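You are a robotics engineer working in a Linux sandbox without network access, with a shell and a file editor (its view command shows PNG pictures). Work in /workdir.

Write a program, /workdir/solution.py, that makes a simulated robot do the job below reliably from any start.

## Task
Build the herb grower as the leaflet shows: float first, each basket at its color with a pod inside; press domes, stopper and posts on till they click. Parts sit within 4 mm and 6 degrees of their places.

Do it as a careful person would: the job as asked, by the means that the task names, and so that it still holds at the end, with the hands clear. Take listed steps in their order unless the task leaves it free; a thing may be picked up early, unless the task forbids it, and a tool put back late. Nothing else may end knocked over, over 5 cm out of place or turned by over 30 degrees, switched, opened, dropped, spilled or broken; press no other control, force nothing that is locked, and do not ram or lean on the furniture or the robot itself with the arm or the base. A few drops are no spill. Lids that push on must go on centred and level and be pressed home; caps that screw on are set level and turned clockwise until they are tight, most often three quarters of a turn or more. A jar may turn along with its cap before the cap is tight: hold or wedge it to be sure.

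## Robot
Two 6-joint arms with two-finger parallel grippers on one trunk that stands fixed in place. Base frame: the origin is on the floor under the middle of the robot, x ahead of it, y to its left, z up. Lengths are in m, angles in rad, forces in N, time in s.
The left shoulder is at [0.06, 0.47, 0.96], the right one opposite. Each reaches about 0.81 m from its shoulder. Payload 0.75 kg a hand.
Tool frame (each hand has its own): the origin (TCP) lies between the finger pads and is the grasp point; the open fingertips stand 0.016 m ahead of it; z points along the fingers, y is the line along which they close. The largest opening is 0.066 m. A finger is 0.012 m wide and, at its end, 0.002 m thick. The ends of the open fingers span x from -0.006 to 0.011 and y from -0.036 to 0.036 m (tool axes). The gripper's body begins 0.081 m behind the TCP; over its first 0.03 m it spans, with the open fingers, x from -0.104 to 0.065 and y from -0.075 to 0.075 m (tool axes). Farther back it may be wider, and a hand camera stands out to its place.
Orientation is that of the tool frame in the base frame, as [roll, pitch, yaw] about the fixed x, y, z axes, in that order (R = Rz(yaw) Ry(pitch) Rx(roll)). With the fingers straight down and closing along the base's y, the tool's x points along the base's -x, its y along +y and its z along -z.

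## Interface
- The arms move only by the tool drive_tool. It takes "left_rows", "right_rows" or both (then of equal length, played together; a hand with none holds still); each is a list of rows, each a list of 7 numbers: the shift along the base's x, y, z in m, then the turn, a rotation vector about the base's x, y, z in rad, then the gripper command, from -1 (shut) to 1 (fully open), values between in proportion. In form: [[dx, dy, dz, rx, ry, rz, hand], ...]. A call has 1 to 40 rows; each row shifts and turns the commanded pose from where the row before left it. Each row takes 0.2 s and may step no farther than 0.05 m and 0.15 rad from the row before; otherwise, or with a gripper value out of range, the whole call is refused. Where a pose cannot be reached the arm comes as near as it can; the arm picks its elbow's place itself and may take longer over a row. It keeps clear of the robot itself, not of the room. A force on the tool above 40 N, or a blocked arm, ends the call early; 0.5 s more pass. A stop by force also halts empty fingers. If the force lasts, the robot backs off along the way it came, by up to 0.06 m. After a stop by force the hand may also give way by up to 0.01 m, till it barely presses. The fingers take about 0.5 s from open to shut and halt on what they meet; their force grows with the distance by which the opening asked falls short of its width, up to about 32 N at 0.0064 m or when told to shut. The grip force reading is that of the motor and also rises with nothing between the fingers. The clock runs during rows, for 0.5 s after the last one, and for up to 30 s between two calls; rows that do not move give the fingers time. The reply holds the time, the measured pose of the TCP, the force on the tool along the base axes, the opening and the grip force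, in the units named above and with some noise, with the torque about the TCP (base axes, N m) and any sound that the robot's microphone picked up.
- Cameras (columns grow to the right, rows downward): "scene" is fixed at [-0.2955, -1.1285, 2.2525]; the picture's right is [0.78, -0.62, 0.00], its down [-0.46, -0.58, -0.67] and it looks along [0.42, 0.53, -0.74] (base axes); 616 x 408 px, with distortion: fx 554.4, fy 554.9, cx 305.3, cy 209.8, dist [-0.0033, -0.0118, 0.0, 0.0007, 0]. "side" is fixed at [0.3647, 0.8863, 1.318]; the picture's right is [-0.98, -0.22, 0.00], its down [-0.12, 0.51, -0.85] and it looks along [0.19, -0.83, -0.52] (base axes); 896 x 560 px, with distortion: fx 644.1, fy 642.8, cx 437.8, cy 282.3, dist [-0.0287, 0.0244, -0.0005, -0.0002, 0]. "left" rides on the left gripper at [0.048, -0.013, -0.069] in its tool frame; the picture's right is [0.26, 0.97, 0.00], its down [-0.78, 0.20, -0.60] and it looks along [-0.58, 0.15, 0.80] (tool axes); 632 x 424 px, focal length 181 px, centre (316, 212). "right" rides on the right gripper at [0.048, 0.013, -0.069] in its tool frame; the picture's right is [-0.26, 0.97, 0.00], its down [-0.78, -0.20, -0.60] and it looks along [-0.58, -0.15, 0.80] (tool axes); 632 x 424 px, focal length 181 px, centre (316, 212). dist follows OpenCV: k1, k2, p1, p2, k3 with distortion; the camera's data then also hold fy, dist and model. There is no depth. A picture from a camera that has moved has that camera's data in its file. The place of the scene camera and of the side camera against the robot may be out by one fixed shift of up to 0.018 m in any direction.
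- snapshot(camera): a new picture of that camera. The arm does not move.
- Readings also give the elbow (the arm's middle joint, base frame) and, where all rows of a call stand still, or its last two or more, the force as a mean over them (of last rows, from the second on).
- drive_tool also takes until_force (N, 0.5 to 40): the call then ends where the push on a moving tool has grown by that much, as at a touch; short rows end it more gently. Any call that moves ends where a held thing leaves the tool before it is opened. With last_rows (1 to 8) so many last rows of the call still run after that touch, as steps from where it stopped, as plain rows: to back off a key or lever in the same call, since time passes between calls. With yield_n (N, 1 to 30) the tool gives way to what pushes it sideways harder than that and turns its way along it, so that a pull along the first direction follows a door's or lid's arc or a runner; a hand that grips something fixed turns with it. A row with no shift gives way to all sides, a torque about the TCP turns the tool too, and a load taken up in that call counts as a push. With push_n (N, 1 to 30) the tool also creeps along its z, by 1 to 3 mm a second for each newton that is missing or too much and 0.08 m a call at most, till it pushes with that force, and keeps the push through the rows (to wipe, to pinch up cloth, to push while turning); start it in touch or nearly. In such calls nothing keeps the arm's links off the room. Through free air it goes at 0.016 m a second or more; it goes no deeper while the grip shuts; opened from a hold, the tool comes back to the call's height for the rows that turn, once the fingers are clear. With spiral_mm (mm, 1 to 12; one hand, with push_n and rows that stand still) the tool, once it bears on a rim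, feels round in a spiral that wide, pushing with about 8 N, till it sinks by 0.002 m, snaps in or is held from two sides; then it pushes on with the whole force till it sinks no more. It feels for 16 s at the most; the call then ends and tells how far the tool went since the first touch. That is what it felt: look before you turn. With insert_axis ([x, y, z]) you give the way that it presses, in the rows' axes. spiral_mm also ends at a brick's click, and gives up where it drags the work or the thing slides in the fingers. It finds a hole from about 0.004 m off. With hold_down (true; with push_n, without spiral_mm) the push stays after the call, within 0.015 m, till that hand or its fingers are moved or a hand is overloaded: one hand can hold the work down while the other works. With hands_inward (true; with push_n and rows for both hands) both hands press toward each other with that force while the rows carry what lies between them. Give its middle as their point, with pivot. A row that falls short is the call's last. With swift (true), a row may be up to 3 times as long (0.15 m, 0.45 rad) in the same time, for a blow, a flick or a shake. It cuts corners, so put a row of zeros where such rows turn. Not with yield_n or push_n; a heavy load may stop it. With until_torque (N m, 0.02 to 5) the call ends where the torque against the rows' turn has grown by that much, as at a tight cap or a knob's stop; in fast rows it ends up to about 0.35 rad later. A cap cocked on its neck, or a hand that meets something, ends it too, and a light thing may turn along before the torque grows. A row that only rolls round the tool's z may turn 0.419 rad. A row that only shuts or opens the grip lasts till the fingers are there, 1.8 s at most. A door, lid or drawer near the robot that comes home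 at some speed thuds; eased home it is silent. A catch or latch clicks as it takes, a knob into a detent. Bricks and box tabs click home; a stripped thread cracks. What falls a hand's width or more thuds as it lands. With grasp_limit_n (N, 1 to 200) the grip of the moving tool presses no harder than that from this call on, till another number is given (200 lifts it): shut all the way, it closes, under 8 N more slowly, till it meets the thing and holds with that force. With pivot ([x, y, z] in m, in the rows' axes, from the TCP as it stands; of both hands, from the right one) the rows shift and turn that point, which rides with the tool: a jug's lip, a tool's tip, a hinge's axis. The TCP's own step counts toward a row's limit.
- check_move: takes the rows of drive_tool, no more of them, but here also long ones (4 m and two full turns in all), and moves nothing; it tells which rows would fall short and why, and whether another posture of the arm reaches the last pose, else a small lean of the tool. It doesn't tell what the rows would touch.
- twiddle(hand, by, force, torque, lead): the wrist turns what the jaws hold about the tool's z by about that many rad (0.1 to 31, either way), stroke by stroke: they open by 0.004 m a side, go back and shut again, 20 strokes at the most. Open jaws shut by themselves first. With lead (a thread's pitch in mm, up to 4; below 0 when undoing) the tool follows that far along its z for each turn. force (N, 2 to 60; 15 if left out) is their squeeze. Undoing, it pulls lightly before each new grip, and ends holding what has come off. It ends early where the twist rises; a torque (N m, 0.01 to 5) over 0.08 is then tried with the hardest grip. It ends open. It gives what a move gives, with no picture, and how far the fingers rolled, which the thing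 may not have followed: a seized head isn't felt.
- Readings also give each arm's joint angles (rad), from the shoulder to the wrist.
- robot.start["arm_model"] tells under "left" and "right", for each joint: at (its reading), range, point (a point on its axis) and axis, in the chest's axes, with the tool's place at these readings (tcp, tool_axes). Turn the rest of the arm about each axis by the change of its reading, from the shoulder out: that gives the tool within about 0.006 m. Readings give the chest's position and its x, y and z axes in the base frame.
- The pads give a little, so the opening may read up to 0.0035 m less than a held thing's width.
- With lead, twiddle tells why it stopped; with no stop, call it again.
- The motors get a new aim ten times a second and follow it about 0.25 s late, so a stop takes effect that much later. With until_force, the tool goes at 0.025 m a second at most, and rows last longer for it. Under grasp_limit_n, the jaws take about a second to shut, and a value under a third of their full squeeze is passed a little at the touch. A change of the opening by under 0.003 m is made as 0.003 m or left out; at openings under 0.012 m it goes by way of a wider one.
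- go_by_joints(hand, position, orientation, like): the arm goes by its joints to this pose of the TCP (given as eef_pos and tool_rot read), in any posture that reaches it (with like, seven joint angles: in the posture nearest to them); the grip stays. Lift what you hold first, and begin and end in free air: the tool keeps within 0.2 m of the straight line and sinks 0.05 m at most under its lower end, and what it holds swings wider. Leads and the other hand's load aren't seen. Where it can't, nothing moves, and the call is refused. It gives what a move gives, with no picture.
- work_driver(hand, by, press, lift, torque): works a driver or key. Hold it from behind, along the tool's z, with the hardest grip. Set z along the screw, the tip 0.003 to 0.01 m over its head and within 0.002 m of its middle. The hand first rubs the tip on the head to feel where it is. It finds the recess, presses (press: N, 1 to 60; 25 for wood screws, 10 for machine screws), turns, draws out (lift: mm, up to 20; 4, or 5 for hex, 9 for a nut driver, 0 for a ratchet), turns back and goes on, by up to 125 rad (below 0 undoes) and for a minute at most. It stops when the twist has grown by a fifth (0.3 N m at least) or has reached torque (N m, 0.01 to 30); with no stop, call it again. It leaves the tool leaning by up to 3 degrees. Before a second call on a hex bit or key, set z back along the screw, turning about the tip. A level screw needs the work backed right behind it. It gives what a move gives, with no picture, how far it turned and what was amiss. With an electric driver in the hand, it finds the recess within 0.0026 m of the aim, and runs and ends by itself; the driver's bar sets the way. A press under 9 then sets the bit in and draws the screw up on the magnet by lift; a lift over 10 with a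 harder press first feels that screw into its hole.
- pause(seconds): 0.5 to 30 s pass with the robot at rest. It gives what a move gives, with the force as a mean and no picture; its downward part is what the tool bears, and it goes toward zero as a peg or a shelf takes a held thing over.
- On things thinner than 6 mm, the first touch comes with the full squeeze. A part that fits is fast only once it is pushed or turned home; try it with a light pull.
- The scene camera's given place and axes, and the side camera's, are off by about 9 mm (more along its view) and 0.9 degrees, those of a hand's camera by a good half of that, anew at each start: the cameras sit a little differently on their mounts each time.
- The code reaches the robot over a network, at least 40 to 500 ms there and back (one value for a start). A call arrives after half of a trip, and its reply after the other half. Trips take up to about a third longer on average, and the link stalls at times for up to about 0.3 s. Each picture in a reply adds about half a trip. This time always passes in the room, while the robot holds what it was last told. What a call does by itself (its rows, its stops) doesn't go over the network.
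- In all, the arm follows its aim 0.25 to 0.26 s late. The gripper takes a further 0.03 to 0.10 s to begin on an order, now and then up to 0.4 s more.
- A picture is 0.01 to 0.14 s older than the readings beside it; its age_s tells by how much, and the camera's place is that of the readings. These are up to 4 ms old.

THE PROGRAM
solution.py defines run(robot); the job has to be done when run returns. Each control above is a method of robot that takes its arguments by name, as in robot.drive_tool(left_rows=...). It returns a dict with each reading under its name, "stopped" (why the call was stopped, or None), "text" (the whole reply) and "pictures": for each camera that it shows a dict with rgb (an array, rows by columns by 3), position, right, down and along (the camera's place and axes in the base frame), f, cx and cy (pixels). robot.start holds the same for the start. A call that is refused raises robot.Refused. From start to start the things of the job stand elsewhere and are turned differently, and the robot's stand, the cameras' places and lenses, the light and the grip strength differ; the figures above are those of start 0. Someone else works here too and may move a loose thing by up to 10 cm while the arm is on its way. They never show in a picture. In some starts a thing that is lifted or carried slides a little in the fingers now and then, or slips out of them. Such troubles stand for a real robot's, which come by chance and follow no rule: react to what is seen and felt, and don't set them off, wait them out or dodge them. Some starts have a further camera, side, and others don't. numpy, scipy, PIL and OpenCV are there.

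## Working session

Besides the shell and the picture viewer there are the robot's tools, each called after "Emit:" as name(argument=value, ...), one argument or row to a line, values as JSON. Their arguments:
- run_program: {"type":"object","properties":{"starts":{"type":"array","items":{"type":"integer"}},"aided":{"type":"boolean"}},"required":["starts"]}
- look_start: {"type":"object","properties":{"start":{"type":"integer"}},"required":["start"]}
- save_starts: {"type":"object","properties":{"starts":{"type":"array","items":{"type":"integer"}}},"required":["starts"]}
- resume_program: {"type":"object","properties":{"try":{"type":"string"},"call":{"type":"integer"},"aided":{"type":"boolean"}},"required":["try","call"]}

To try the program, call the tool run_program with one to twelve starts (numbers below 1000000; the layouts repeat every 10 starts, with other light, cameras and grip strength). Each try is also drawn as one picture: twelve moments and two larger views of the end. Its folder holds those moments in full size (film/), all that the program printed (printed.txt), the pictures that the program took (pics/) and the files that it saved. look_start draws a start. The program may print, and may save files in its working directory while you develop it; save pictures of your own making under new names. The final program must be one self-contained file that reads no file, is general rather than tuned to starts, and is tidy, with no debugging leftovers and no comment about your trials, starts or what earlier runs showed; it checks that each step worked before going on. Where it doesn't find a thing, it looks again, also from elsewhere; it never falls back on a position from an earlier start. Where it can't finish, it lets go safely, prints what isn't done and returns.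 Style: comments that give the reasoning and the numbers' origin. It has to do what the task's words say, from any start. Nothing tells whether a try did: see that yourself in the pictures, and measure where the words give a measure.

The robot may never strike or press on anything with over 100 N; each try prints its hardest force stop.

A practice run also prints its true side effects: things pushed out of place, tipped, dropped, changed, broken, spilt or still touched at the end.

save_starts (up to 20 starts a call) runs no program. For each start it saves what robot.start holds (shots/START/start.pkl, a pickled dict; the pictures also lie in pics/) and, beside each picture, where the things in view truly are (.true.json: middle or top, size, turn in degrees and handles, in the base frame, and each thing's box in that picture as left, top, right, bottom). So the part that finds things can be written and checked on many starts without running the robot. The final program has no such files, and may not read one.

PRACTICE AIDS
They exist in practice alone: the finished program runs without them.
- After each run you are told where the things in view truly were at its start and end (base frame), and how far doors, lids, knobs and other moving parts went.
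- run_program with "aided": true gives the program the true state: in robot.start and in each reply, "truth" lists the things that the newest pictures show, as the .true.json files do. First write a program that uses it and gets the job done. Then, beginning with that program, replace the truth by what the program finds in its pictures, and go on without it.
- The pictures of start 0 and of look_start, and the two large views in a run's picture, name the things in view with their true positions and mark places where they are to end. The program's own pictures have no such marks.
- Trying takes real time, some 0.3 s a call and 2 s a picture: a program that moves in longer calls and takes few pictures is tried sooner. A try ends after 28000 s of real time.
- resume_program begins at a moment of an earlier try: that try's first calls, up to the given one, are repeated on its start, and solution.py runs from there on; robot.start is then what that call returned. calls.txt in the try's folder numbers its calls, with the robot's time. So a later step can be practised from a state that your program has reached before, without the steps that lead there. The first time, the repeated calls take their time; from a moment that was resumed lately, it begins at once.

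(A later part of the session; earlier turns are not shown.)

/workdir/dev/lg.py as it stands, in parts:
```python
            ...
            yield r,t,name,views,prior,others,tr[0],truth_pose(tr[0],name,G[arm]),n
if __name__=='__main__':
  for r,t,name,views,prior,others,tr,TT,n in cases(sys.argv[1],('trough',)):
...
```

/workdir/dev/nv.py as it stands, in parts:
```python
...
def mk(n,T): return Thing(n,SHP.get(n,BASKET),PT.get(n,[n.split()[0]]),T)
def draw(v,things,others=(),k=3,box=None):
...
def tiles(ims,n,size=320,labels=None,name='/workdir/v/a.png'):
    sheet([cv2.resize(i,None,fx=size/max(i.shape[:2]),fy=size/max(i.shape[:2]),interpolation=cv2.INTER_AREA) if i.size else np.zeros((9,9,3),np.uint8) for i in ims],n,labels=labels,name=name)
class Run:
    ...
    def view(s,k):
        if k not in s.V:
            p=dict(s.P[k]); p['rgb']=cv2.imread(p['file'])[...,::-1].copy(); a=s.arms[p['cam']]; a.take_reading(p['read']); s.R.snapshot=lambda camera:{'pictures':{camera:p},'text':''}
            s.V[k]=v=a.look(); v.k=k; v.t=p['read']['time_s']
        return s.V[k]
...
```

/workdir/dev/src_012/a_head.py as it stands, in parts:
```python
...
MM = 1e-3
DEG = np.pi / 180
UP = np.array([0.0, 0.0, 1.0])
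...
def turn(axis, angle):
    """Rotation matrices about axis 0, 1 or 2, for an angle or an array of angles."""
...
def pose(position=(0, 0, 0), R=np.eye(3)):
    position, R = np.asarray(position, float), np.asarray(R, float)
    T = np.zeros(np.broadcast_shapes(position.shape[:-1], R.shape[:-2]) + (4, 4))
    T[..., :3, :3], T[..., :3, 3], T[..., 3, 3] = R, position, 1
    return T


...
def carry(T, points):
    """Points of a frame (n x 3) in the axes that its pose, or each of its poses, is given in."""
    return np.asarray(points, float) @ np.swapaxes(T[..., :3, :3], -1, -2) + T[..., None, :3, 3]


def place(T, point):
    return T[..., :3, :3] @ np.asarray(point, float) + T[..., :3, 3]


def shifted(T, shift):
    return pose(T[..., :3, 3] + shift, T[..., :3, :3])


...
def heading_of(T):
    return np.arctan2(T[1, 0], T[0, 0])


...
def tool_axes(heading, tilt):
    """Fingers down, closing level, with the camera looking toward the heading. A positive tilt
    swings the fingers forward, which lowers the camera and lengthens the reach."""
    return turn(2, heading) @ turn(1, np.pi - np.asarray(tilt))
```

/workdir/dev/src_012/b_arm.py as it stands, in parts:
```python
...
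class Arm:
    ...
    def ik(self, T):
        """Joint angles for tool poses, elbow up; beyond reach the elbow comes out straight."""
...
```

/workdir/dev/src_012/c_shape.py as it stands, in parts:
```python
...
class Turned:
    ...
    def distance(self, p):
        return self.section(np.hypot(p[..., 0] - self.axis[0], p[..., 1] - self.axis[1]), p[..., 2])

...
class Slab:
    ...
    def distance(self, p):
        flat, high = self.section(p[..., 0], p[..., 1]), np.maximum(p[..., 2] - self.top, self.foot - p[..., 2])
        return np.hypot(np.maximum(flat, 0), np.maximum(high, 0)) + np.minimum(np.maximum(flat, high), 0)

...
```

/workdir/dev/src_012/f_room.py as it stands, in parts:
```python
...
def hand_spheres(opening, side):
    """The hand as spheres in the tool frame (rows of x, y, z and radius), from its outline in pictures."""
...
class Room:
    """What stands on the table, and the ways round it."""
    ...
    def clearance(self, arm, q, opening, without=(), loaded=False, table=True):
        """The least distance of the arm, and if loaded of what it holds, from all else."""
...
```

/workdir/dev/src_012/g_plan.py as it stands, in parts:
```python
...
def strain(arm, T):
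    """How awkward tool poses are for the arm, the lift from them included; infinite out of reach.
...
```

```bash
cd /workdir && cat src/c_shape.py | sed -n 95,202p; cat dev/dm.py; cat dev/cl.py; python dev/dm.py 012 | head -70
```

```text
        self.box = np.array([[*outlines[0].min(0), foot], [*outlines[0].max(0), top]])

    def distance(self, p):
        flat, high = self.section(p[..., 0], p[..., 1]), np.maximum(p[..., 2] - self.top, self.foot - p[..., 2])
        return np.hypot(np.maximum(flat, 0), np.maximum(high, 0)) + np.minimum(np.maximum(flat, high), 0)

    def limbs(self, eye):
        return np.zeros((0, 6))


# A fingertip, from its outline in pictures (mm): its middle in the tool frame, and half its width.
TIP, TIP_REACH = np.array([2.4, 0, 16]), 3.4


class Grasp:
    """The tool's pose in a thing's frame, the thing's width there, how far the fingers open beforehand,
    and how much the planner shuns it."""

    def __init__(self, T, width, opening, cost=0.0):
        self.pose, self.width, self.opening, self.cost = T, width, opening, cost


def pinch(point, heading, tilt, depth, width, play=11, cost=0.0):
    """A grasp whose fingertips go by a depth beyond a point of the thing."""
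    R = tool_axes(heading * DEG, tilt * DEG)
    return Grasp(pose((point - R @ (TIP - depth * UP)) * MM, R), width * MM, (width + play) * MM, cost)


def round_grasps(low, width, *girths, back=60):
    """Grasps at all angles to a round thing's axis. From its top end the corners of the fingertips
    come down to the height low, tilted back by no more than back; at the edge of the reach they may also stop short.
    From its side or foot they take it at one of the girths, each a height and a diameter."""
    grasps = []
    for tilt, short in [(tilt, 0) for tilt in range(-back, 61, 10)] + [(35, 0), (45, 0), (45, 6), (50, 6), (55, 6)]:
        across, along = abs(np.sin(tilt * DEG)), np.cos(tilt * DEG)
        height = low + (6 * along + TIP_REACH) * across
        grasps.append(pinch([0, 0, height], 0, tilt, 6 * across - short, width, cost=short / 8))
    return grasps + [pinch([0, 0, height], 0, side * tilt, 5, diameter, cost=0.2)
                     for height, diameter in girths for tilt in range(75, 151, 15) for side in (1, -1)]


def pushes_on(height, width=0):
    """Ways to press on a round thing at a height: the lower corner of the fingertips bears on its axis,
    or, with the fingers shut on a pin of that width, on the shoulder beside the pin."""
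    return [Grasp(pose((height * UP - R @ (TIP + [np.clip(tilt / 3, -TIP_REACH, TIP_REACH), 0, 0])) * MM, R), width * MM, 3 * width * MM)
            for tilt in range(-40, 41, 5) for R in [tool_axes(0, tilt * DEG)]]


class Shape:
    """A part's solids and the lines printed on it. Its origin is the middle of its foot. rests lists
    the ways it may be found: by how many degrees it leans, and how high its support usually is."""

    def __init__(self, *solids, marks=(), hidden=(), clear=False, weight=0.1, rests=((0, 0),), grasps=(), pushes=(), squeeze=32):
        self.solids, self.clear, self.weight = solids + tuple(hidden), clear, weight
        self.grasps, self.pushes, self.squeeze = list(grasps), list(pushes), squeeze
        self.shown, self.rests = solids, [(lean * DEG, height * MM) for lean, height in rests]
        self.round = len(solids) == 1 and isinstance(solids[0], Turned)
        self.lines = np.vstack([solid.lines for solid in solids] + list(marks))
        corners = np.vstack([solid.box for solid in self.solids]) * MM
        self.box = np.array([corners.min(0), corners.max(0)])
        self.middle, self.height = self.box.mean(0), self.box[1, 2]
        self.radius = norm(self.box[1] - self.middle)
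        # Points all over it, some 8 mm apart, to tell what it would touch.
        points = np.vstack([self.lines[:, :3]] + [solid.limbs(np.array([*eye, 0]))[:, :3]
                                                   for solid in solids for eye in ((1, 0), (0, 1))])
        self.skin = points[np.unique(np.round(points / (8 * MM)), axis=0, return_index=True)[1]]

    def distance(self, points):
        return np.min([solid.distance(points) for solid in self.solids], axis=0)

    def edges(self, eye):
        return np.vstack([self.lines] + [solid.limbs(eye) for solid in self.shown])

    def resting(self, spot, lean=0.0, yaw=0.0):
        """Its pose with its middle over a spot of a level surface, leaning toward the yaw."""
        R = turn(2, yaw) @ turn(1, lean)
        lowest = (self.lines[:, :3] @ turn(1, lean)[2]).min() if lean else 0
        return pose(spot - R @ self.middle * [1, 1, 0] - lowest * UP, R)


class Thing:
    def __init__(self, name, shape, paints=(), T=None):
        self.name, self.shape, self.paints, self.pose = name, shape, paints, T
        self.views = []         # close pictures of it where it is now
        self.clicked, self.presses = False, 0
        self.askew = False      # it may sit otherwise than believed, so it has to be set down and taken anew
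        self.rested = False     # it has been set down on a level place
        self.doubts = 0         # how often a close look found it less clearly than usual

    def seen_by(self, arm):
        """The two arms disagree by a few millimetres, so each measures for itself what it handles."""
        return len(self.views) > 1 and self.views[0].arm is arm

    def at(self, T):
        return Thing(self.name, self.shape, self.paints, T)

    @property
    def middle(self):
        return place(self.pose, self.shape.middle)

    def distance(self, points, beyond=0.02):
        """Signed distances of points from the thing; for those farther off, just a bound."""
        local = (points - self.pose[:3, 3]) @ self.pose[:3, :3]
        distance = np.maximum(self.shape.box[0] - local, local - self.shape.box[1]).max(-1)
        near = distance < beyond
        if near.any():
            distance[near] = self.shape.distance(local[near])
        return distance
# dome attempts: true offset at 'above' in tool axes, tilt, stalls, outcome
import sys,re,glob; sys.path.insert(0,'/workdir'); import util, numpy as np
from scipy.spatial.transform import Rotation as Ro
for run in sys.argv[1:]:
  for d in sorted(glob.glob(f'/workdir/runs/{run}_start*')):
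    L=util.calls(d); T={}; t=0
    for nm,kw,rep in L:
        t=rep.get('time_s',t)
        if rep.get('truth') and nm=='drive_tool': T[round(t)]=(rep,'left' if 'left_rows' in kw else 'right')
    def rel(t,col,ax=True):
        if t not in T: return '?'
        rep,h=T[t]; tr=rep['truth']; B=[x for x in tr if col in x['name']]; A=[x for x in tr if 'dome' in x['name']]
        if not(A and B): return '?'
        a=min(A,key=lambda a:np.linalg.norm(np.subtract(a['centre'],B[0]['centre'])[:2])); v=np.subtract(a['centre'],B[0]['centre'])*1000
        y=Ro.from_euler('xyz',rep[h+'_tool_rot']).as_matrix()[:,1]; y[2]=0; y/=np.linalg.norm(y); x=np.cross(y,[0,0,-1])
        return f"({v@x:.1f},{v@y:.1f},{v[2]-33:.0f},t{a['tilt']})" if ax else f"(z{v[2]-33:.0f},t{a['tilt']})"
    col=None; out=[]
    for l in open(d+'/out.txt'):
        if '=====' in l:
            if col and out: print(d[-2:],col[0],' '.join(out))
            col=l.split()[5] if 'dome on' in l else None; out=[]
        if not col: continue
        m=re.match(r'(\d+) +(above|short|lower|TROUBLE|pushed|press|!) ?(.*)',l)
        if not m: continue
        t=int(m[1]); w=m[3].split()
        if m[2]=='above': out.append(f"| T{float(w[-1]):.0f}{rel(t,col)}"); on=1; low=[]
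        elif m[2]=='lower' and out and out[-1].startswith('|') and '>' not in out[-1]: out[-1]+=f" {float(w[1]):.0f}"
        elif m[2]=='short': out[-1]+=f" >{float(w[0]):.1f}{rel(t,col,0)}"
        elif m[2]=='press': f=w[0]
        elif m[2]=='pushed': out.append(f"poke{f} {float(m[3].split('[')[1].replace(']','').split()[2]):.0f}{rel(t,col,0)}"); f=''
        elif m[2]=='!' and 'snap' in l: out.append('SNAP') if out and '>' in out[-1] else out.__setitem__(-1,out[-1]+' S') if out else 0
# cl.py RUN t0 t1 name.. : each call with truth of things
import sys; sys.path.insert(0,'/workdir'); import util, numpy as np
np.set_printoptions(precision=1,suppress=True,linewidth=220)
L=util.calls('/workdir/runs/'+sys.argv[1]); t0,t1=map(float,sys.argv[2:4]); t=0
for i,(nm,kw,rep) in enumerate(L):
    t=rep.get('time_s',t)
    if t0<=t<=t1:
        h='left' if 'left_rows' in kw or kw.get('camera')=='left' else 'right'; rows=kw.get(h+'_rows',[])
        s=f"{i} {t:.1f} {nm[:5]} {h[0]} n{len(rows)} g{rows[-1][6] if rows else 0:.2f}"
        if h+'_eef_pos' in rep: s+=f" p{np.array(rep[h+'_eef_pos'])*1000} w{rep[h+'_grip_width']*1000:.1f} F{np.array(rep[h+'_wrist_force'])}"
        for n in sys.argv[4:]:
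            n,_,k=n.partition('#'); c=[x for x in rep.get('truth') or [] if n in x['name']]
            if c: c=c[int(k or 0)] if len(c)>int(k or 0) else c[-1]; s+=f" | {np.round(np.array(c['centre'])*1000,1)} t{c['tilt']}"
        print(s)
64 g | T20(-0.3,-0.9,18,t1) 10 1 >1.5(z1,t0) SNAP poke11 -0(z-0,t0)
64 p | T10(-2.0,0.2,16,t1) 4 3 >2.8(z1,t0) SNAP poke6 2(z-0,t0)
64 y | T10(0.6,-1.3,19,t1) 4 0 >-0.8(z1,t0) SNAP poke16 0(z-0,t0)
64 r | T11(-0.1,-1.4,15,t1) 13 6 1 >0.6(z1,t0) SNAP poke26 2(z-0,t0)
65 g | T10(-1.1,0.9,18,t5) 6 0 >-1.9(z1,t0) SNAP poke16 -1(z-0,t0)
65 p | T10(-0.0,1.0,18,t0) 4 1 >-0.4(z1,t0) SNAP poke11 1(z-0,t0)
65 y | T0(2.0,-0.4,18,t5) 10 9 4 >1.9(z7,t15) poke4.5 8(z7,t16) | T0(-0.2,-1.0,20,t0) 7 2 >0.5(z5,t7) SNAP poke11 1(z-0,t0)
65 r | T0(-1.2,-0.7,17,t1) 6 4 >3.4(z6,t15) poke4.5 8(z6,t15) | T2(0.0,0.0,18,t1) 6 2 >1.8(z1,t0) SNAP poke6 1(z-0,t0)
66 g | T10(-2.0,0.0,16,t0) 5 4 >0.8(z5,t9) SNAP poke6 1(z-0,t0)
66 p | T10(-1.0,0.0,18,t1) 7 4 >1.3(z6,t10) SNAP poke21 1(z-0,t0)
66 y | T1(-1.4,-2.8,15,t2) 6 4 >1.1(z4,t9) SNAP poke6 1(z-0,t0)
66 r | T0(0.0,1.4,18,t0) 9 4 >-0.8(z7,t12) poke4.5 7(z7,t11) | T1(-0.7,0.7,15,t1) 5 4 >0.9(z1,t0) SNAP poke6 -0(z-0,t0)
67 g | T2(-0.5,-0.9,17,t1) 5 1 >-1.7(z1,t1) SNAP poke11 -1(z-0,t0)
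67 p | T1(0.4,-1.4,19,t1) 6 -1 >-0.7(z1,t0) SNAP poke6 -2(z-0,t0)
67 y | T2(-0.1,-2.2,20,t1) 10 10 >9.9(z12,t0) | T0(0.4,-1.4,18,t1) 7 0 >-1.0(z2,t0) SNAP poke11 -1(z-0,t0)
67 r | T10(0.0,0.0,17,t2) 6 2 >1.1(z2,t0) SNAP poke11 3(z-0,t0)
68 g | T19(1.4,0.1,18,t1) 6 1 S >-1.3(z-0,t0)
68 p | T30(-1.5,1.3,20,t0) 11 6 1 >1.5(z1,t1) SNAP poke6 1(z-0,t0)
68 y | T0(-0.7,-0.7,17,t0) 6 -0 >-0.7(z2,t0) SNAP poke11 0(z-0,t0)
68 r | T1(0.0,0.0,17,t1) 7 1 >0.7(z1,t0) SNAP poke16 0(z-0,t0)
69 g | T20(0.0,0.0,15,t0) 6 3 >3.2(z2,t0) SNAP poke11 -1(z-0,t0)
69 p | T10(-0.5,0.9,17,t1) 4 1 >3.2(z3,t1) SNAP poke6 1(z-0,t0)
69 y | T10(-1.0,-0.0,18,t1) 11 10 >9.6(z10,t4) | T11(-1.0,-1.0,18,t4) 7 0 >-0.6(z1,t0) SNAP poke6 2(z-0,t0)
69 r | T10(-0.0,1.0,18,t2) 7 -0 >-1.4(z1,t1) SNAP poke16 1(z-0,t0)
70 g | T10(1.3,0.4,20,t1) 8 2 >0.5(z6,t16) poke26 6(z5,t13) | T1(-0.5,-0.9,17,t2) 5 1 >-1.1(z1,t0) SNAP poke6 -0(z-0,t0)
70 p | T11(0.9,-0.5,20,t2) 8 3 >1.9(z7,t11) poke4.5 7(z7,t12) | T1(34.7,-1.4,-24,t79) 4 -4 -5 >-6.7(z-30,t83) poke26 2(z-30,t88) poke21 5(z-30,t87) poke26 6(z-29,t88)
70 y | T10(0.0,0.0,19,t1) 7 -1 -2 >-1.6(z1,t1) SNAP poke6 -1(z-0,t0)
70 r | T11(1.0,-0.2,18,t3) 7 0 >-0.9(z1,t1) SNAP poke16 1(z-0,t0)
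71 g | T1(-2.1,-1.9,18,t1) 10 8 4 >1.4(z7,t20) poke4.5 8(z7,t20) | T1(0.0,0.0,17,t1) 8 1 >0.0(z1,t0) SNAP poke11 -1(z-0,t0)
71 p | T39(-0.5,-0.9,18,t2) 7 2 >2.1(z1,t1) SNAP poke6 -3(z-0,t0)
71 y | T30(-0.7,-0.7,19,t2) 7 -1 >-1.1(z1,t2) SNAP poke6 -0(z-0,t0)
71 r | T30(-0.1,-1.4,18,t1) 8 0 >-0.2(z1,t1) SNAP poke11 1(z-0,t0)
73 g | T10(-3.0,0.5,21,t7) 6 1 >-0.3(z3,t6) SNAP poke6 5(z-0,t0)
73 p | T10(-1.8,0.8,20,t7) 5 0 >1.9(z2,t0) SNAP poke6 -0(z-0,t1)
73 y | T1(2.1,0.6,20,t10) 6 3 >5.3(z9,t18) SNAP poke11 3(z-0,t0)
73 r | T0(5.1,-0.1,18,t9) 8 3 >3.4(z7,t13) poke26 5(z5,t14) poke26 5(z5,t14) poke26 4(z5,t14)
75 g | T10(-2.0,-0.1,18,t0) 6 1 >0.6(z1,t0) SNAP poke6 1(z-0,t1)
75 p | T10(0.0,0.0,18,t1) 5 2 >1.4(z1,t0) SNAP poke11 1(z-0,t0)
75 y | T0(-0.9,-1.1,20,t1) 6 0 >0.2(z1,t0) SNAP poke11 0(z-0,t0)
75 r | T0(-1.2,-0.8,17,t0) 6 1 >-1.6(z1,t0) SNAP poke6 1(z-0,t0)
```

```bash
cd /workdir && grep -n "improvise" runs/012_start{64,69,70,74}/out.txt; T=$(grep -m1 improvise runs/012_start74/out.txt | cut -d' ' -f1); grep -A14 -m1 improvise runs/012_start74/out.txt | cut -c1-170; python dev/cl.py 012_start74 $T $((T+45)) yellow | cut -c1-170; ls runs/012_start74 | head -20
```

```text
runs/012_start64/out.txt:296:694 improvise yellow basket [10.  6. -5. 16. 16. 43. 52. 45.] 4.8
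runs/012_start69/out.txt:274:719 improvise yellow basket [ 54.   5.  -3.  11.  -5.  50. -26.  66.] 5.1
runs/012_start70/out.txt:293:839 improvise yellow basket [24.  6. -5. 15. 20. 42. 46. 51.] 5.1
runs/012_start74/out.txt:407:970 improvise yellow basket [ 9.  6. -4. 16. 15. 43. 53. 42.] 3.5
runs/012_start74/out.txt:419:995 improvise yellow basket [ 24.   5.   2.  10.  -8.   2. -73.  36.] -inf
runs/012_start74/out.txt:420:995 improvise yellow basket [ 52.   6.   6.  12. -40.   5.  -1.  21.] -inf
runs/012_start74/out.txt:425:1002 improvise yellow basket [42.  1.  3. 12. 47.  3. 76. 48.] -inf
runs/012_start74/out.txt:426:1002 improvise yellow basket [ 46.   2.  -4.  11. -50.   4. -40.  27.] -inf
runs/012_start74/out.txt:431:1009 improvise yellow basket [ 51.   3.  -3.  12.  40.  26. -71.  24.] -inf
runs/012_start74/out.txt:432:1009 improvise yellow basket [ 26.   5.   2.  11. -63.   3. -53.  66.] -inf
runs/012_start74/out.txt:437:1016 improvise yellow basket [40.  4.  0. 16. -8. 10.  3. 54.] -inf
runs/012_start74/out.txt:438:1016 improvise yellow basket [53.  5.  1. 13. 12.  6. 87. 63.] -inf
runs/012_start74/out.txt:443:1022 improvise yellow basket [  8.   1.  -4.  14.  -6.   9. -60.  30.] -inf
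runs/012_start74/out.txt:444:1022 improvise yellow basket [ 28.   6.   1.  11. -13.  23.  17.  33.] -inf
runs/012_start74/out.txt:449:1028 improvise yellow basket [11.  4. -5. 13. 33. 50. 11. 36.] -inf
runs/012_start74/out.txt:450:1028 improvise yellow basket [ 52.   5.   3.  13. -80.  10.  44.  60.] -inf
runs/012_start74/out.txt:455:1035 improvise yellow basket [ 10.   1.  -2.  10.  27.  58. -88.  24.] -inf
runs/012_start74/out.txt:456:1035 improvise yellow basket [ 40.   3.  -4.  10.  -6.  27. -53.  51.] -inf
runs/012_start74/out.txt:461:1041 improvise yellow basket [  8.   0.   1.  12.  -3.  64. -30.  36.] -inf
runs/012_start74/out.txt:462:1041 improvise yellow basket [  8.   3.   1.  13. -98.  39.  67.  60.] -inf
runs/012_start74/out.txt:467:1047 improvise yellow basket [ 27.   1.  -1.  10. -29.  19.  16.  30.] -inf
runs/012_start74/out.txt:468:1047 improvise yellow basket [ 10.   0.  -2.  11. -27.   5.  11.  24.] -inf
970 improvise yellow basket [ 9.  6. -4. 16. 15. 43. 53. 42.] 3.5
970 pick yellow basket right 10
976 confirm yellow basket 0.89 0.79 [ 0.1 -0.4 -0.2] [-0.4 -0.4 -0.2]
976   [116] hover
980 down [-2.3 -1.7 -2.  -1.8  7.8 -2. ] tilt 43.17
982 down [-0.8 -0.5 -1.  -0.3  5.2  4.6] tilt 43.17
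985    ! 430 stopped in row 4 (right hand): the held thing left the tool; the commanded pose is now the measured one
985 shut yellow basket 0.0 0 23.3 [-3.2 -3.9 -8.3 -5.1 19.6  7.5]
989 TROUBLE the fingers did not close well on the yellow basket
995 locate yellow basket 0.88 0.8 lean 72.26 [ 798.1 -285.5  761. ] [14.2  0.5  1.2]
995   [118] inspect
995   [118] inspect
995 improvise yellow basket [ 24.   5.   2.  10.  -8.   2. -73.  36.] -inf
995 improvise yellow basket [ 52.   6.   6.  12. -40.   5.  -1.  21.] -inf
995 TROUBLE no hand can get at the yellow basket
422 970.0 drive r n12 g0.39 p[ 720.  -268.4  869. ] w46.0 F[-19.2  -9.6   2.1] | [ 780. -282.  757.] t77
423 970.0 snaps r n0 g0.00 | [ 780. -282.  757.] t77
424 975.8 drive r n11 g0.27 p[ 754.8 -274.9  822.1] w41.9 F[-21.3  -5.8   4.3] | [ 780. -282.  757.] t77
425 975.8 snaps r n0 g0.00 | [ 780. -282.  757.] t77
426 977.4 drive r n3 g0.27 p[ 756.6 -275.9  816. ] w41.9 F[-22.2  -6.7   3.7] | [ 780. -282.  757.] t77
427 978.4 drive r n2 g0.27 p[ 755.3 -275.5  814.5] w41.9 F[30.9  8.7 -8.1] | [ 780. -282.  757.] t77
428 980.5 drive r n7 g0.27 p[ 757.5 -273.3  768.3] w41.9 F[4.2 1.7 2.4] | [ 780. -281.  757.] t77
429 981.6 drive r n2 g0.27 p[ 756.  -274.4  767.3] w41.9 F[30.9  8.7 -9.5] | [ 780. -281.  757.] t77
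430 985.2 drive r n4 g-1.00 p[ 758.4 -271.   774.6] w0.0 F[17.1  4.8 -2.1] | [ 791. -281.  757.] t77
431 986.9 drive r n4 g0.27 p[ 758.1 -271.3  773.7] w41.6 F[-18.6  -5.8   1.9] | [ 791. -281.  757.] t77
432 989.2 drive r n8 g0.27 p[ 757.8 -272.1  825. ] w41.6 F[11.6  3.2 -7.3] | [ 791. -281.  757.] t77
433 992.5 drive r n13 g0.27 p[ 718.2 -299.4  859.1] w41.6 F[22.4  7.1 -4.8] | [ 791. -281.  757.] t77
434 992.5 snaps r n0 g0.00 | [ 791. -281.  757.] t77
435 995.4 drive r n10 g0.27 p[ 741.9 -326.9  860.3] w41.6 F[-24.9  -1.1   2. ] | [ 791. -281.  757.] t77
436 995.4 snaps r n0 g0.00 | [ 791. -281.  757.] t77
437 998.5 drive r n6 g0.27 p[ 722.7 -356.2  896.9] w41.6 F[25.7  1.7 -4.5] | [ 791. -281.  757.] t77
438 998.5 snaps r n0 g0.00 | [ 791. -281.  757.] t77
439 1002.5 drive r n15 g0.27 p[ 733.5 -266.   871.3] w41.6 F[-22.  -11.    1.6] | [ 791. -281.  757.] t77
440 1002.5 snaps r n0 g0.00 | [ 791. -281.  757.] t77
441 1004.8 drive r n2 g0.27 p[ 731.1 -267.4  867.9] w41.6 F[28.2 13.8 -4.4] | [ 791. -281.  757.] t77
442 1004.8 snaps r n0 g0.00 | [ 791. -281.  757.] t77
443 1008.7 drive r n15 g0.27 p[ 720.  -355.6  896.1] w41.6 F[ 2.8  1.1 -5.3] | [ 791. -281.  757.] t77
444 1008.7 snaps r n0 g0.00 | [ 791. -281.  757.] t77
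445 1012.6 drive r n10 g0.27 p[ 733.3 -299.4  863.6] w41.6 F[20.   4.5 -5.3] | [ 791. -281.  757.] t77
446 1012.6 snaps r n0 g0.00 | [ 791. -281.  757.] t77
calls.txt
film
film.png
log.pkl
notes.pkl
out.txt
pics
printed.txt
solution.py
```

```bash
cd /workdir && grep -h improvise runs/0{08,09,10,11}_start*/out.txt | grep -v inf | wc -l; for f in runs/0{08,09,10,11,12}_start*/out.txt; do if grep -q improvise $f; then echo "== $f"; grep -A9 -m1 improvise $f | grep -E "improvise|shut|TROUBLE|!" | cut -c1-130; fi; done; cat dev/nv.py | head -40; ls runs/012_start74/pics | sed -n 115,119p
```

```text
20
== runs/008_start39/out.txt
661 improvise yellow basket [ 53.   4.  -4.  11.  -3.  48. -23.  66.] 5.0
678 shut yellow basket 40.6 0 9.5 [ -0.2  -4.   -2.5 -10.9  -4.6   4.2]
== runs/009_start30/out.txt
1210 improvise yellow basket [15.  4. -5. 12. 19. 38. 40. 60.] 5.0
1227 shut yellow basket 25.0 0 9.5 [-1.4  2.7 -2.8 -0.4  5.5  0.6]
1236 shut yellow basket 24.3 0 9.2 [-0.9  2.4 -1.4 -0.4  2.1  7.3]
== runs/009_start31/out.txt
963 improvise pod [ 40.  -1.  -4.   9. -55.   0.  46.  54.] -4.1
963 TROUBLE no hand can get at the pod
963 improvise pod [ 40.  -1.  -4.   9. -55.   0.  46.  54.] -4.1
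963 TROUBLE no hand can get at the pod
963 improvise pod [ 40.  -1.  -4.   9. -55.   0.  46.  54.] -4.1
963 TROUBLE no hand can get at the pod
963 improvise pod [ 40.  -1.  -4.   9. -55.   0.  46.  54.] -4.1
== runs/009_start32/out.txt
508 improvise green basket [54.  3.  1.  9. -6.  9. -0. 66.] -1.5
524 shut green basket 62.9 0 9.9 [ 0.9 -0.7 -0.5  3.9  2.  -3.6]
== runs/009_start33/out.txt
1348 improvise pod [ 42.  -2.  -0.   9.  29.   0. -39.  60.] -4.1
1348 TROUBLE no hand can get at the pod
1348 improvise pod [ 42.  -2.  -0.   9.  29.   0. -39.  60.] -4.1
1348 TROUBLE no hand can get at the pod
1348 improvise pod [ 42.  -2.  -0.   9.  29.   0. -39.  60.] -4.1
1348 TROUBLE no hand can get at the pod
1348 improvise pod [ 42.  -2.  -0.   9.  29.   0. -39.  60.] -4.1
== runs/010_start40/out.txt
747 improvise yellow basket [25.  6. -3. 15. 18. 42. 46. 48.] 5.3
763 shut yellow basket 29.4 0 9.6 [ 0.2 -0.3 -1.  -2.4  5.1 -2. ]
== runs/010_start44/out.txt
704 improvise yellow basket [10.  6. -3. 16. 21. 44. 58. 39.] 3.5
718 shut yellow basket 23.1 0 9.1 [-0.1 -2.6 -3.   1.1  4.9 -2.4]
726 shut yellow basket 25.7 0 9.4 [ 1.3 -1.7  1.8 -2.6  5.7 -0. ]
== runs/010_start49/out.txt
625 improvise yellow basket [ 54.   4.  -3.  13.  -5.  50. -27.  66.] 5.5
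== runs/010_start50/out.txt
736 improvise yellow basket [24.  6. -2. 14. 19. 41. 45. 45.] 5.2
752 shut yellow basket 30.3 0 9.4 [-0.1  0.  -0.8 -1.1 -7.7 -0.8]
== runs/012_start64/out.txt
694 improvise yellow basket [10.  6. -5. 16. 16. 43. 52. 45.] 4.8
708 shut yellow basket 25.1 0 9.7 [ 1.4 -0.7  2.8  2.2  1.3 -6. ]
== runs/012_start69/out.txt
719 improvise yellow basket [ 54.   5.  -3.  11.  -5.  50. -26.  66.] 5.1
739 shut yellow basket 23.2 0 7.2 [-0.5  0.4 -3.1 -4.5  7.7 -6.3]
== runs/012_start70/out.txt
839 improvise yellow basket [24.  6. -5. 15. 20. 42. 46. 51.] 5.1
857 shut yellow basket 29.5 0 9.8 [-0.4 -1.1 -0.8  2.4 -1.8 -3.7]
== runs/012_start72/out.txt
1642 improvise pod [  6.  -0.  -0.  10. -47.  11.  64.  27.] 3.9
1657 TROUBLE the pod is not where it was
== runs/012_start74/out.txt
970 improvise yellow basket [ 9.  6. -4. 16. 15. 43. 53. 42.] 3.5
985    ! 430 stopped in row 4 (right hand): the held thing left the tool; the commanded pose is now the measured one
985 shut yellow basket 0.0 0 23.3 [-3.2 -3.9 -8.3 -5.1 19.6  7.5]
989 TROUBLE the fingers did not close well on the yellow basket
# note viewer / replay: N=Run('008_start39'); N.view(k) = View of picture k; N.show([note numbers])
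import sys,os,pickle,time
sys.path.insert(0,'/workdir/dev'); sys.path.insert(0,'/workdir')
import util; from util import sheet
from core import load,FakeRobot
exec(load('a_head','b_arm','c_shape','c_parts','c_view','d_calib','e_fit','e_find','f_room','g_plan','h_eyes','i_hands'))
np.set_printoptions(precision=1,suppress=True,linewidth=200)
def say(*a): print(*[round(float(x),2) if isinstance(x,(float,np.floating)) else x for x in a])
def note(*a): pass
SHP={'trough':TROUGH,'deck':DECK,'lamp bar':LAMP,'float':FLOAT,'stopper':STOPPER,'pod':POD,'dome':DOME,'post':POST,'small tray':SMALL_TRAY,'large tray':LARGE_TRAY,'leaflet':LEAFLET}
PT={'trough':['white'],'deck':['bamboo'],'lamp bar':['white'],'float':['cork','orange'],'stopper':['blue'],'pod':['peat'],'dome':['clear'],'post':[],'small tray':['grey','clear'],'large tray':['grey','clear','bamboo'],'leaflet':['white']}
TN={'stoneware trough':'trough','level float':'float','planting deck':'deck','peat pod':'pod','humidity dome':'dome'}
def mk(n,T): return Thing(n,SHP.get(n,BASKET),PT.get(n,[n.split()[0]]),T)
def draw(v,things,others=(),k=3,box=None):
    im=cv2.resize(v.rgb,None,fx=k,fy=k,interpolation=cv2.INTER_CUBIC); im=(255*(im/255.)**.8).astype(np.uint8)
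    cs,_=cv2.findContours(cv2.resize(v.clear,None,fx=k,fy=k,interpolation=0),cv2.RETR_LIST,1); cv2.drawContours(im,cs,-1,(255,0,255),1)
    for t in things:
        p,n=v.edges(t,[*things,*others])
        if len(p)==0: continue
        uv=v.project(p)[0]; off,sure,sc=v.steps_near(p,n,1)
        for a,o,s in zip(uv,off,sure): cv2.circle(im,tuple(np.int32((a+.5)*k*8-4)),10,(0,255,0) if abs(o)<1 and s>.5 else (255,255,0) if s>.5 else (0,200,255),-1,cv2.LINE_AA,3)
    if box is not None:
        t=things[0] if box is True or isinstance(box,(int,float)) else box; m=8 if box is True or not isinstance(box,(int,float)) else box
        uv=v.project(carry(t.pose,t.shape.skin))[0]; lo=np.clip(uv.min(0)-m,0,[600,400]).astype(int)*k; hi=np.clip(uv.max(0)+m,20,[632,424]).astype(int)*k; im=im[lo[1]:hi[1],lo[0]:hi[0]]
    return im
def tiles(ims,n,size=320,labels=None,name='/workdir/v/a.png'):
    sheet([cv2.resize(i,None,fx=size/max(i.shape[:2]),fy=size/max(i.shape[:2]),interpolation=cv2.INTER_AREA) if i.size else np.zeros((9,9,3),np.uint8) for i in ims],n,labels=labels,name=name)
class Run:
    def __init__(s,d):
        s.d=d if '/' in d else '/workdir/runs/'+d; s.L=util.calls(s.d); s.P=util.pics(s.d,load=False); s.R=FakeRobot(s.L[0][2]); s.arms={h:Arm(s.R,h) for h in('left','right')}; s.N=[]; s.V={}
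        if os.path.exists(s.d+'/notes.pkl'):
            f=open(s.d+'/notes.pkl','rb')
            while True:
                try: s.N.append(pickle.load(f))
                except Exception: break
        for h,a in s.arms.items(): a.camera_shifts=[]
        for n in s.N:
            c=[k for k in range(max(0,n['pic']-25),min(n['pic']+1,len(s.P)))]
            n['k']=min(c,key=lambda k:np.abs(np.delete(s.P[k]['read'][s.P[k]['cam']+'_joint angles'],2)-n['read']).max()-1e-4*k); a=s.arms[s.P[n['k']]['cam']]; a.errors=n['errors']; a.paints=n['paints'] if 'paints' in n else np.float32(np.array(list(PAINTS.values()))+np.r_[n['white'],0,0,0])
    def view(s,k):
202_left.json
202_left.png
204_left.json
204_left.png
206_left.json
```

```bash
cd /workdir/dev && cat > o4.py <<'E'
from nv import *
R=Run('012_start74')
ims=[]
for i,n in enumerate(R.N):
    if 930<n['t']<1000 and n['things'] and 'yellow' in n['things'][0][0]:
        v=R.view(n['k']); t=mk(*n['things'][0]); ims.append(draw(v,[t],[],3,60)); print(i,n['tag'],n['t'],t.middle*1000,t.pose[:3,2]*100)
tiles(ims[-6:],3,420)
E
python o4.py
```

```text
102 inspect 970.0 [ 783.8 -285.6  760. ] [ 94.9 -17.2  26.5]
103 inspect 970.0 [ 783.8 -285.6  760. ] [ 94.9 -17.2  26.5]
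104 hover 975.8 [ 783.9 -285.9  759.8] [ 94.6 -17.4  27.3]
105 inspect 995.4 [ 798.1 -285.5  761. ] [ 65.8 -68.9  30.5]
106 inspect 995.4 [ 798.1 -285.5  761. ] [ 65.8 -68.9  30.5]
```

View /workdir/v/a.png

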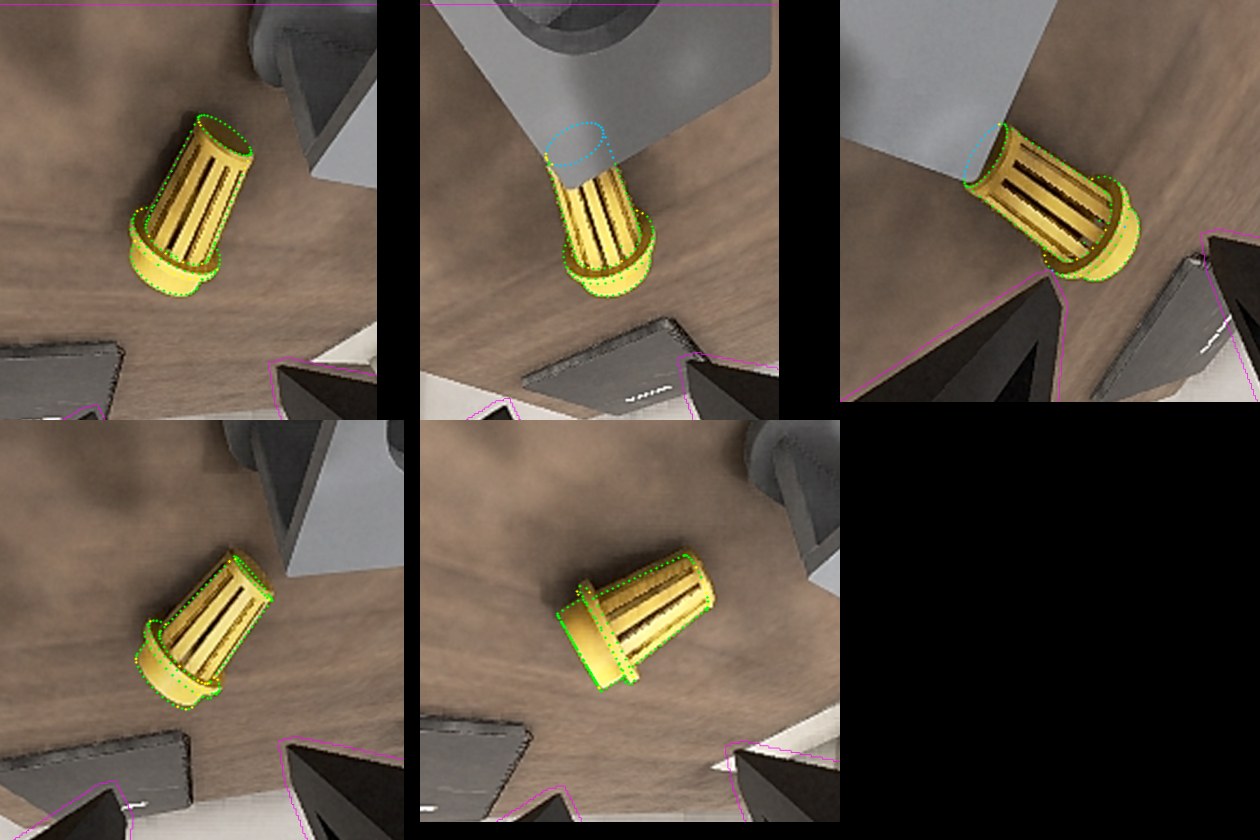

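```bash
cd /workdir/dev && cat > o5.py <<'E'
from nv import *
def setup(run,tag='hover'):
    R=Run(run); t0=[int(l.split()[0]) for l in open(R.d+'/out.txt') if 'improvise yellow' in l][0]
    n=[n for n in R.N if n['t']<=t0+1][-1]; room=Room(); room.table=n['table']; room.things=[mk(*x) for x in n['room']]
    return R,room,[t for t in room.things if 'yellow' in t.name][0]
def search(room,thing,arm,wd,cap,wl,seed=0,wc=0):
        chance=np.random.default_rng(seed)
        outward = np.arctan2(*(thing.middle - arm.shoulder)[1::-1]) / DEG
        low = np.array([3, -1, -6, 7, outward - 60, 0, -180, 20])
        high = np.array([thing.shape.height / MM - 3, 6, 6, 16, outward + 60, 75, 180, 66])
        x = chance.uniform(low, high, (40000, 8))
        for narrowing in 0.08 * 0.85 ** np.arange(18):
            x[:, 7] = np.round(x[:, 7] / 3) * 3
            R = tool_axes(x[:, 4] * DEG, x[:, 5] * DEG) @ turn(2, x[:, 6] * DEG)
            T = pose(carry(thing.pose, x[:, :1] * MM * UP) - (R @ x[:, 1:4, None])[..., 0] * MM, R)
            skew, awkward = np.abs(R[:, :, 1] @ thing.pose[:3, 2]), strain(arm, T)
            rm = np.full(len(x), -np.inf)
            for opening in np.unique(x[:, 7]):
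                some = np.isfinite(awkward) & (skew < 0.45) & (x[:, 7] == opening)
                if some.any():
                    rm[some] = np.min([room.clearance(arm, arm.ik(shifted(T[some], height * UP)), opening * MM) for height in (0.5 * MM, 20 * MM)], axis=0) / MM
            best = np.argsort(awkward + 3 * skew + wd * x[:, 3] - np.minimum(rm, cap)+wl*np.abs(R[:,2,1])+wc*(np.abs(x[:,2])+np.abs(x[:,1]-2.4)))[:60]
            b=best[0]; out=(x[b].round(0),round(rm[b],1),'skew',round(skew[b],2),'slope',round(R[b,2,1],2),'elbow',round(arm.ik(T[b])[2],2),round(awkward[b],1)); Tb=T[b]; ob=x[b,7]
            x = np.vstack([x[best], np.repeat(x[best], 25, 0) + chance.normal(size=(1500, 8)) * (high - low) * narrowing]); x = np.clip(x, low, high)
        sp=hand_spheres(ob*MM,arm.side); d=room.distance(carry(Tb,sp[:,:3]))-sp[:,3]; k=np.argsort(d)[:3]
        print(wd,cap,wl,wc,*out,(sp[k,:3]*1000).round().tolist())
if __name__=='__main__':
  for run in sys.argv[1:]:
    R,room,th=setup(run); print(run,th.middle*1000)
    for a in ((.3,5,0,0,0),(.8,3,0,0,0),(.8,3,6,0,.2),(2,2,6,0,.2)): search(room,th,R.arms['right'],*a)
E
time python o5.py 012_start74 012_start70 012_start69
```

```text
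012_start74 [ 783.8 -285.6  760. ]
0.3 5 0 0 [ 7.  6. -5. 16. 18. 42. 53. 42.] 3.9 skew 0.38 slope 0.54 elbow 0.65 1.9 [[6.0, -22.0, 15.0], [52.0, 13.0, -80.0], [16.0, 29.0, -30.0]]
0.8 3 0 0 [ 3.  6. -5.  8. 24. 46. 65. 30.] -1.7 skew 0.44 slope 0.65 elbow 0.71 2.1 [[6.0, -16.0, 15.0], [52.0, 13.0, -80.0], [2.0, -17.0, 8.0]]
0.8 3 6 0.2 [ 4.  3. -0.  7. 22. 49. 25. 51.] -7.4 skew 0.15 slope 0.32 elbow 0.82 2.1 [[12.0, 50.0, -49.0], [18.0, 35.0, -44.0], [2.0, 33.0, -30.0]]
2 2 6 0.2 [ 3.  3.  0.  7. 26. 48. 32. 33.] -7.0 skew 0.09 slope 0.4 elbow 0.8 2.1 [[12.0, 40.0, -49.0], [2.0, 26.0, -44.0], [16.0, 24.0, -30.0]]
012_start70 [ 776.9 -343.1  758.5]
0.3 5 0 0 [27.  4. -3. 14. 18. 42. 46. 48.] 5.0 skew 0.1 slope 0.48 elbow 0.64 1.9 [[52.0, 13.0, -80.0], [6.0, -25.0, 15.0], [6.0, -26.0, 12.0]]
0.8 3 0 0 [28.  6. -1. 11. 17. 44. 47. 45.] 2.8 skew 0.12 slope 0.51 elbow 0.67 2.0 [[6.0, -24.0, 15.0], [52.0, 13.0, -80.0], [6.0, -24.0, 12.0]]
0.8 3 6 0.2 [40.  3.  0.  7.  4. 50. 19. 60.] -0.8 skew 0.16 slope 0.24 elbow 0.72 2.3 [[35.0, 13.0, -100.0], [52.0, 13.0, -80.0], [17.0, 41.0, -61.0]]
2 2 6 0.2 [40.  3.  0.  7.  5. 50. 20. 63.] -0.9 skew 0.16 slope 0.26 elbow 0.73 2.3 [[35.0, 13.0, -100.0], [52.0, 13.0, -80.0], [17.0, 43.0, -61.0]]
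012_start69 [ 756.6 -328.8  755.7]
0.3 5 0 0 [ 54.   3.  -2.  13.  -7.  49. -29.  66.] 5.0 skew 0.33 slope -0.37 elbow 0.7 2.3 [[52.0, 13.0, -80.0], [6.0, -35.0, 12.0], [18.0, -43.0, -44.0]]
0.8 3 0 0 [ 54.   6.   3.   9.  -6.  52. -27.  51.] 3.3 skew 0.35 slope -0.36 elbow 0.72 2.5 [[52.0, 13.0, -80.0], [7.0, -28.0, 8.0], [9.0, -28.0, 3.0]]
0.8 3 6 0.2 [ 55.   2.  -1.  13.   1.  45. -13.  66.] 3.1 skew 0.45 slope -0.16 elbow 0.69 2.0 [[52.0, 13.0, -80.0], [18.0, -43.0, -44.0], [2.0, -35.0, 12.0]]
2 2 6 0.2 [ 19.   1.  -1.   7.  32.  39. 180.  33.] -5.5 skew 0.18 slope 0.0 elbow 0.73 1.6 [[-12.0, -28.0, -61.0], [-12.0, 28.0, -61.0], [16.0, -24.0, -30.0]]
real	0m39.379s
user	0m40.400s
sys	0m0.529s
```

```bash
cd /workdir/dev && cat > o6.py <<'E'
from o5 import *
R=Run('012_start74'); n=R.N[106]; room=Room(); room.table=n['table']; room.things=[mk(*x) for x in n['room']]; th=[t for t in room.things if 'yellow' in t.name][0]; arm=R.arms['right']
print(arm.shoulder*1000, arm.errors[:6]*1000, th.pose[:3,3]*1000, room.table, R.L[0][2]['arm_model']['right']['range'])
for tilt in range(40,70,4):
    Rm=tool_axes(16*DEG,tilt*DEG); T=pose(place(th.pose,5*MM*UP)-Rm@np.array([2,0,16])*MM,Rm); print(tilt,(arm.ik(T)-arm.errors[:6])*100,strain(arm,T[None]))
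for t in room.things:
    if 'tray' in t.name: print(t.name,t.pose[:3,3]*1000,heading_of(t.pose)/DEG)
search(room,th,arm,.3,5,0)
E
python o6.py
```

```text
[  60.2 -470.   959.9] [-23.1  -3.8  -1.9  49.1  -5.2 -24.6] [ 779.  -265.5  752.2] 0.7409288592292032 [[-3.05433, 3.05433], [-1.81514, 1.22173], [0.0, 0.0], [0.03491, 3.10669], [-3.05433, 3.05433], [-1.8326, 2.19911], [-3.05433, 3.05433]]
40 [ 29.3 144.3  19.8  -4.1  81.3   1.2] [inf]
44 [ 29.3 136.9  38.4  -3.8  63.1   0.9] [inf]
48 [ 29.3 128.2  59.9  -3.2  43.4   0.2] [inf]
52 [ 29.3 124.3  72.1  -2.1  28.1  -0.9] [inf]
56 [ 29.2 122.3  80.7   1.   14.6  -4. ] [inf]
60 [ 29.2 121.6  87.   49.    2.2 -52. ] [inf]
64 [  29.2  121.9   91.5  300.3   10.9 -303.3] [inf]
68 [  29.2  123.    94.5  304.7   22.  -307.7] [inf]
small tray [ 576.2 -157.6  741. ] -0.40300150105180116
large tray [581.7 472.1 740.9] -0.46719958490215474
0.3 5 0 0 [36.  1. -6.  7. 52. 68. 38. 54.] -inf skew 0.59 slope 0.58 elbow 0.2 inf [[12.0, -51.0, -49.0], [-5.0, -31.0, -3.0], [-4.0, -30.0, 3.0]]
```

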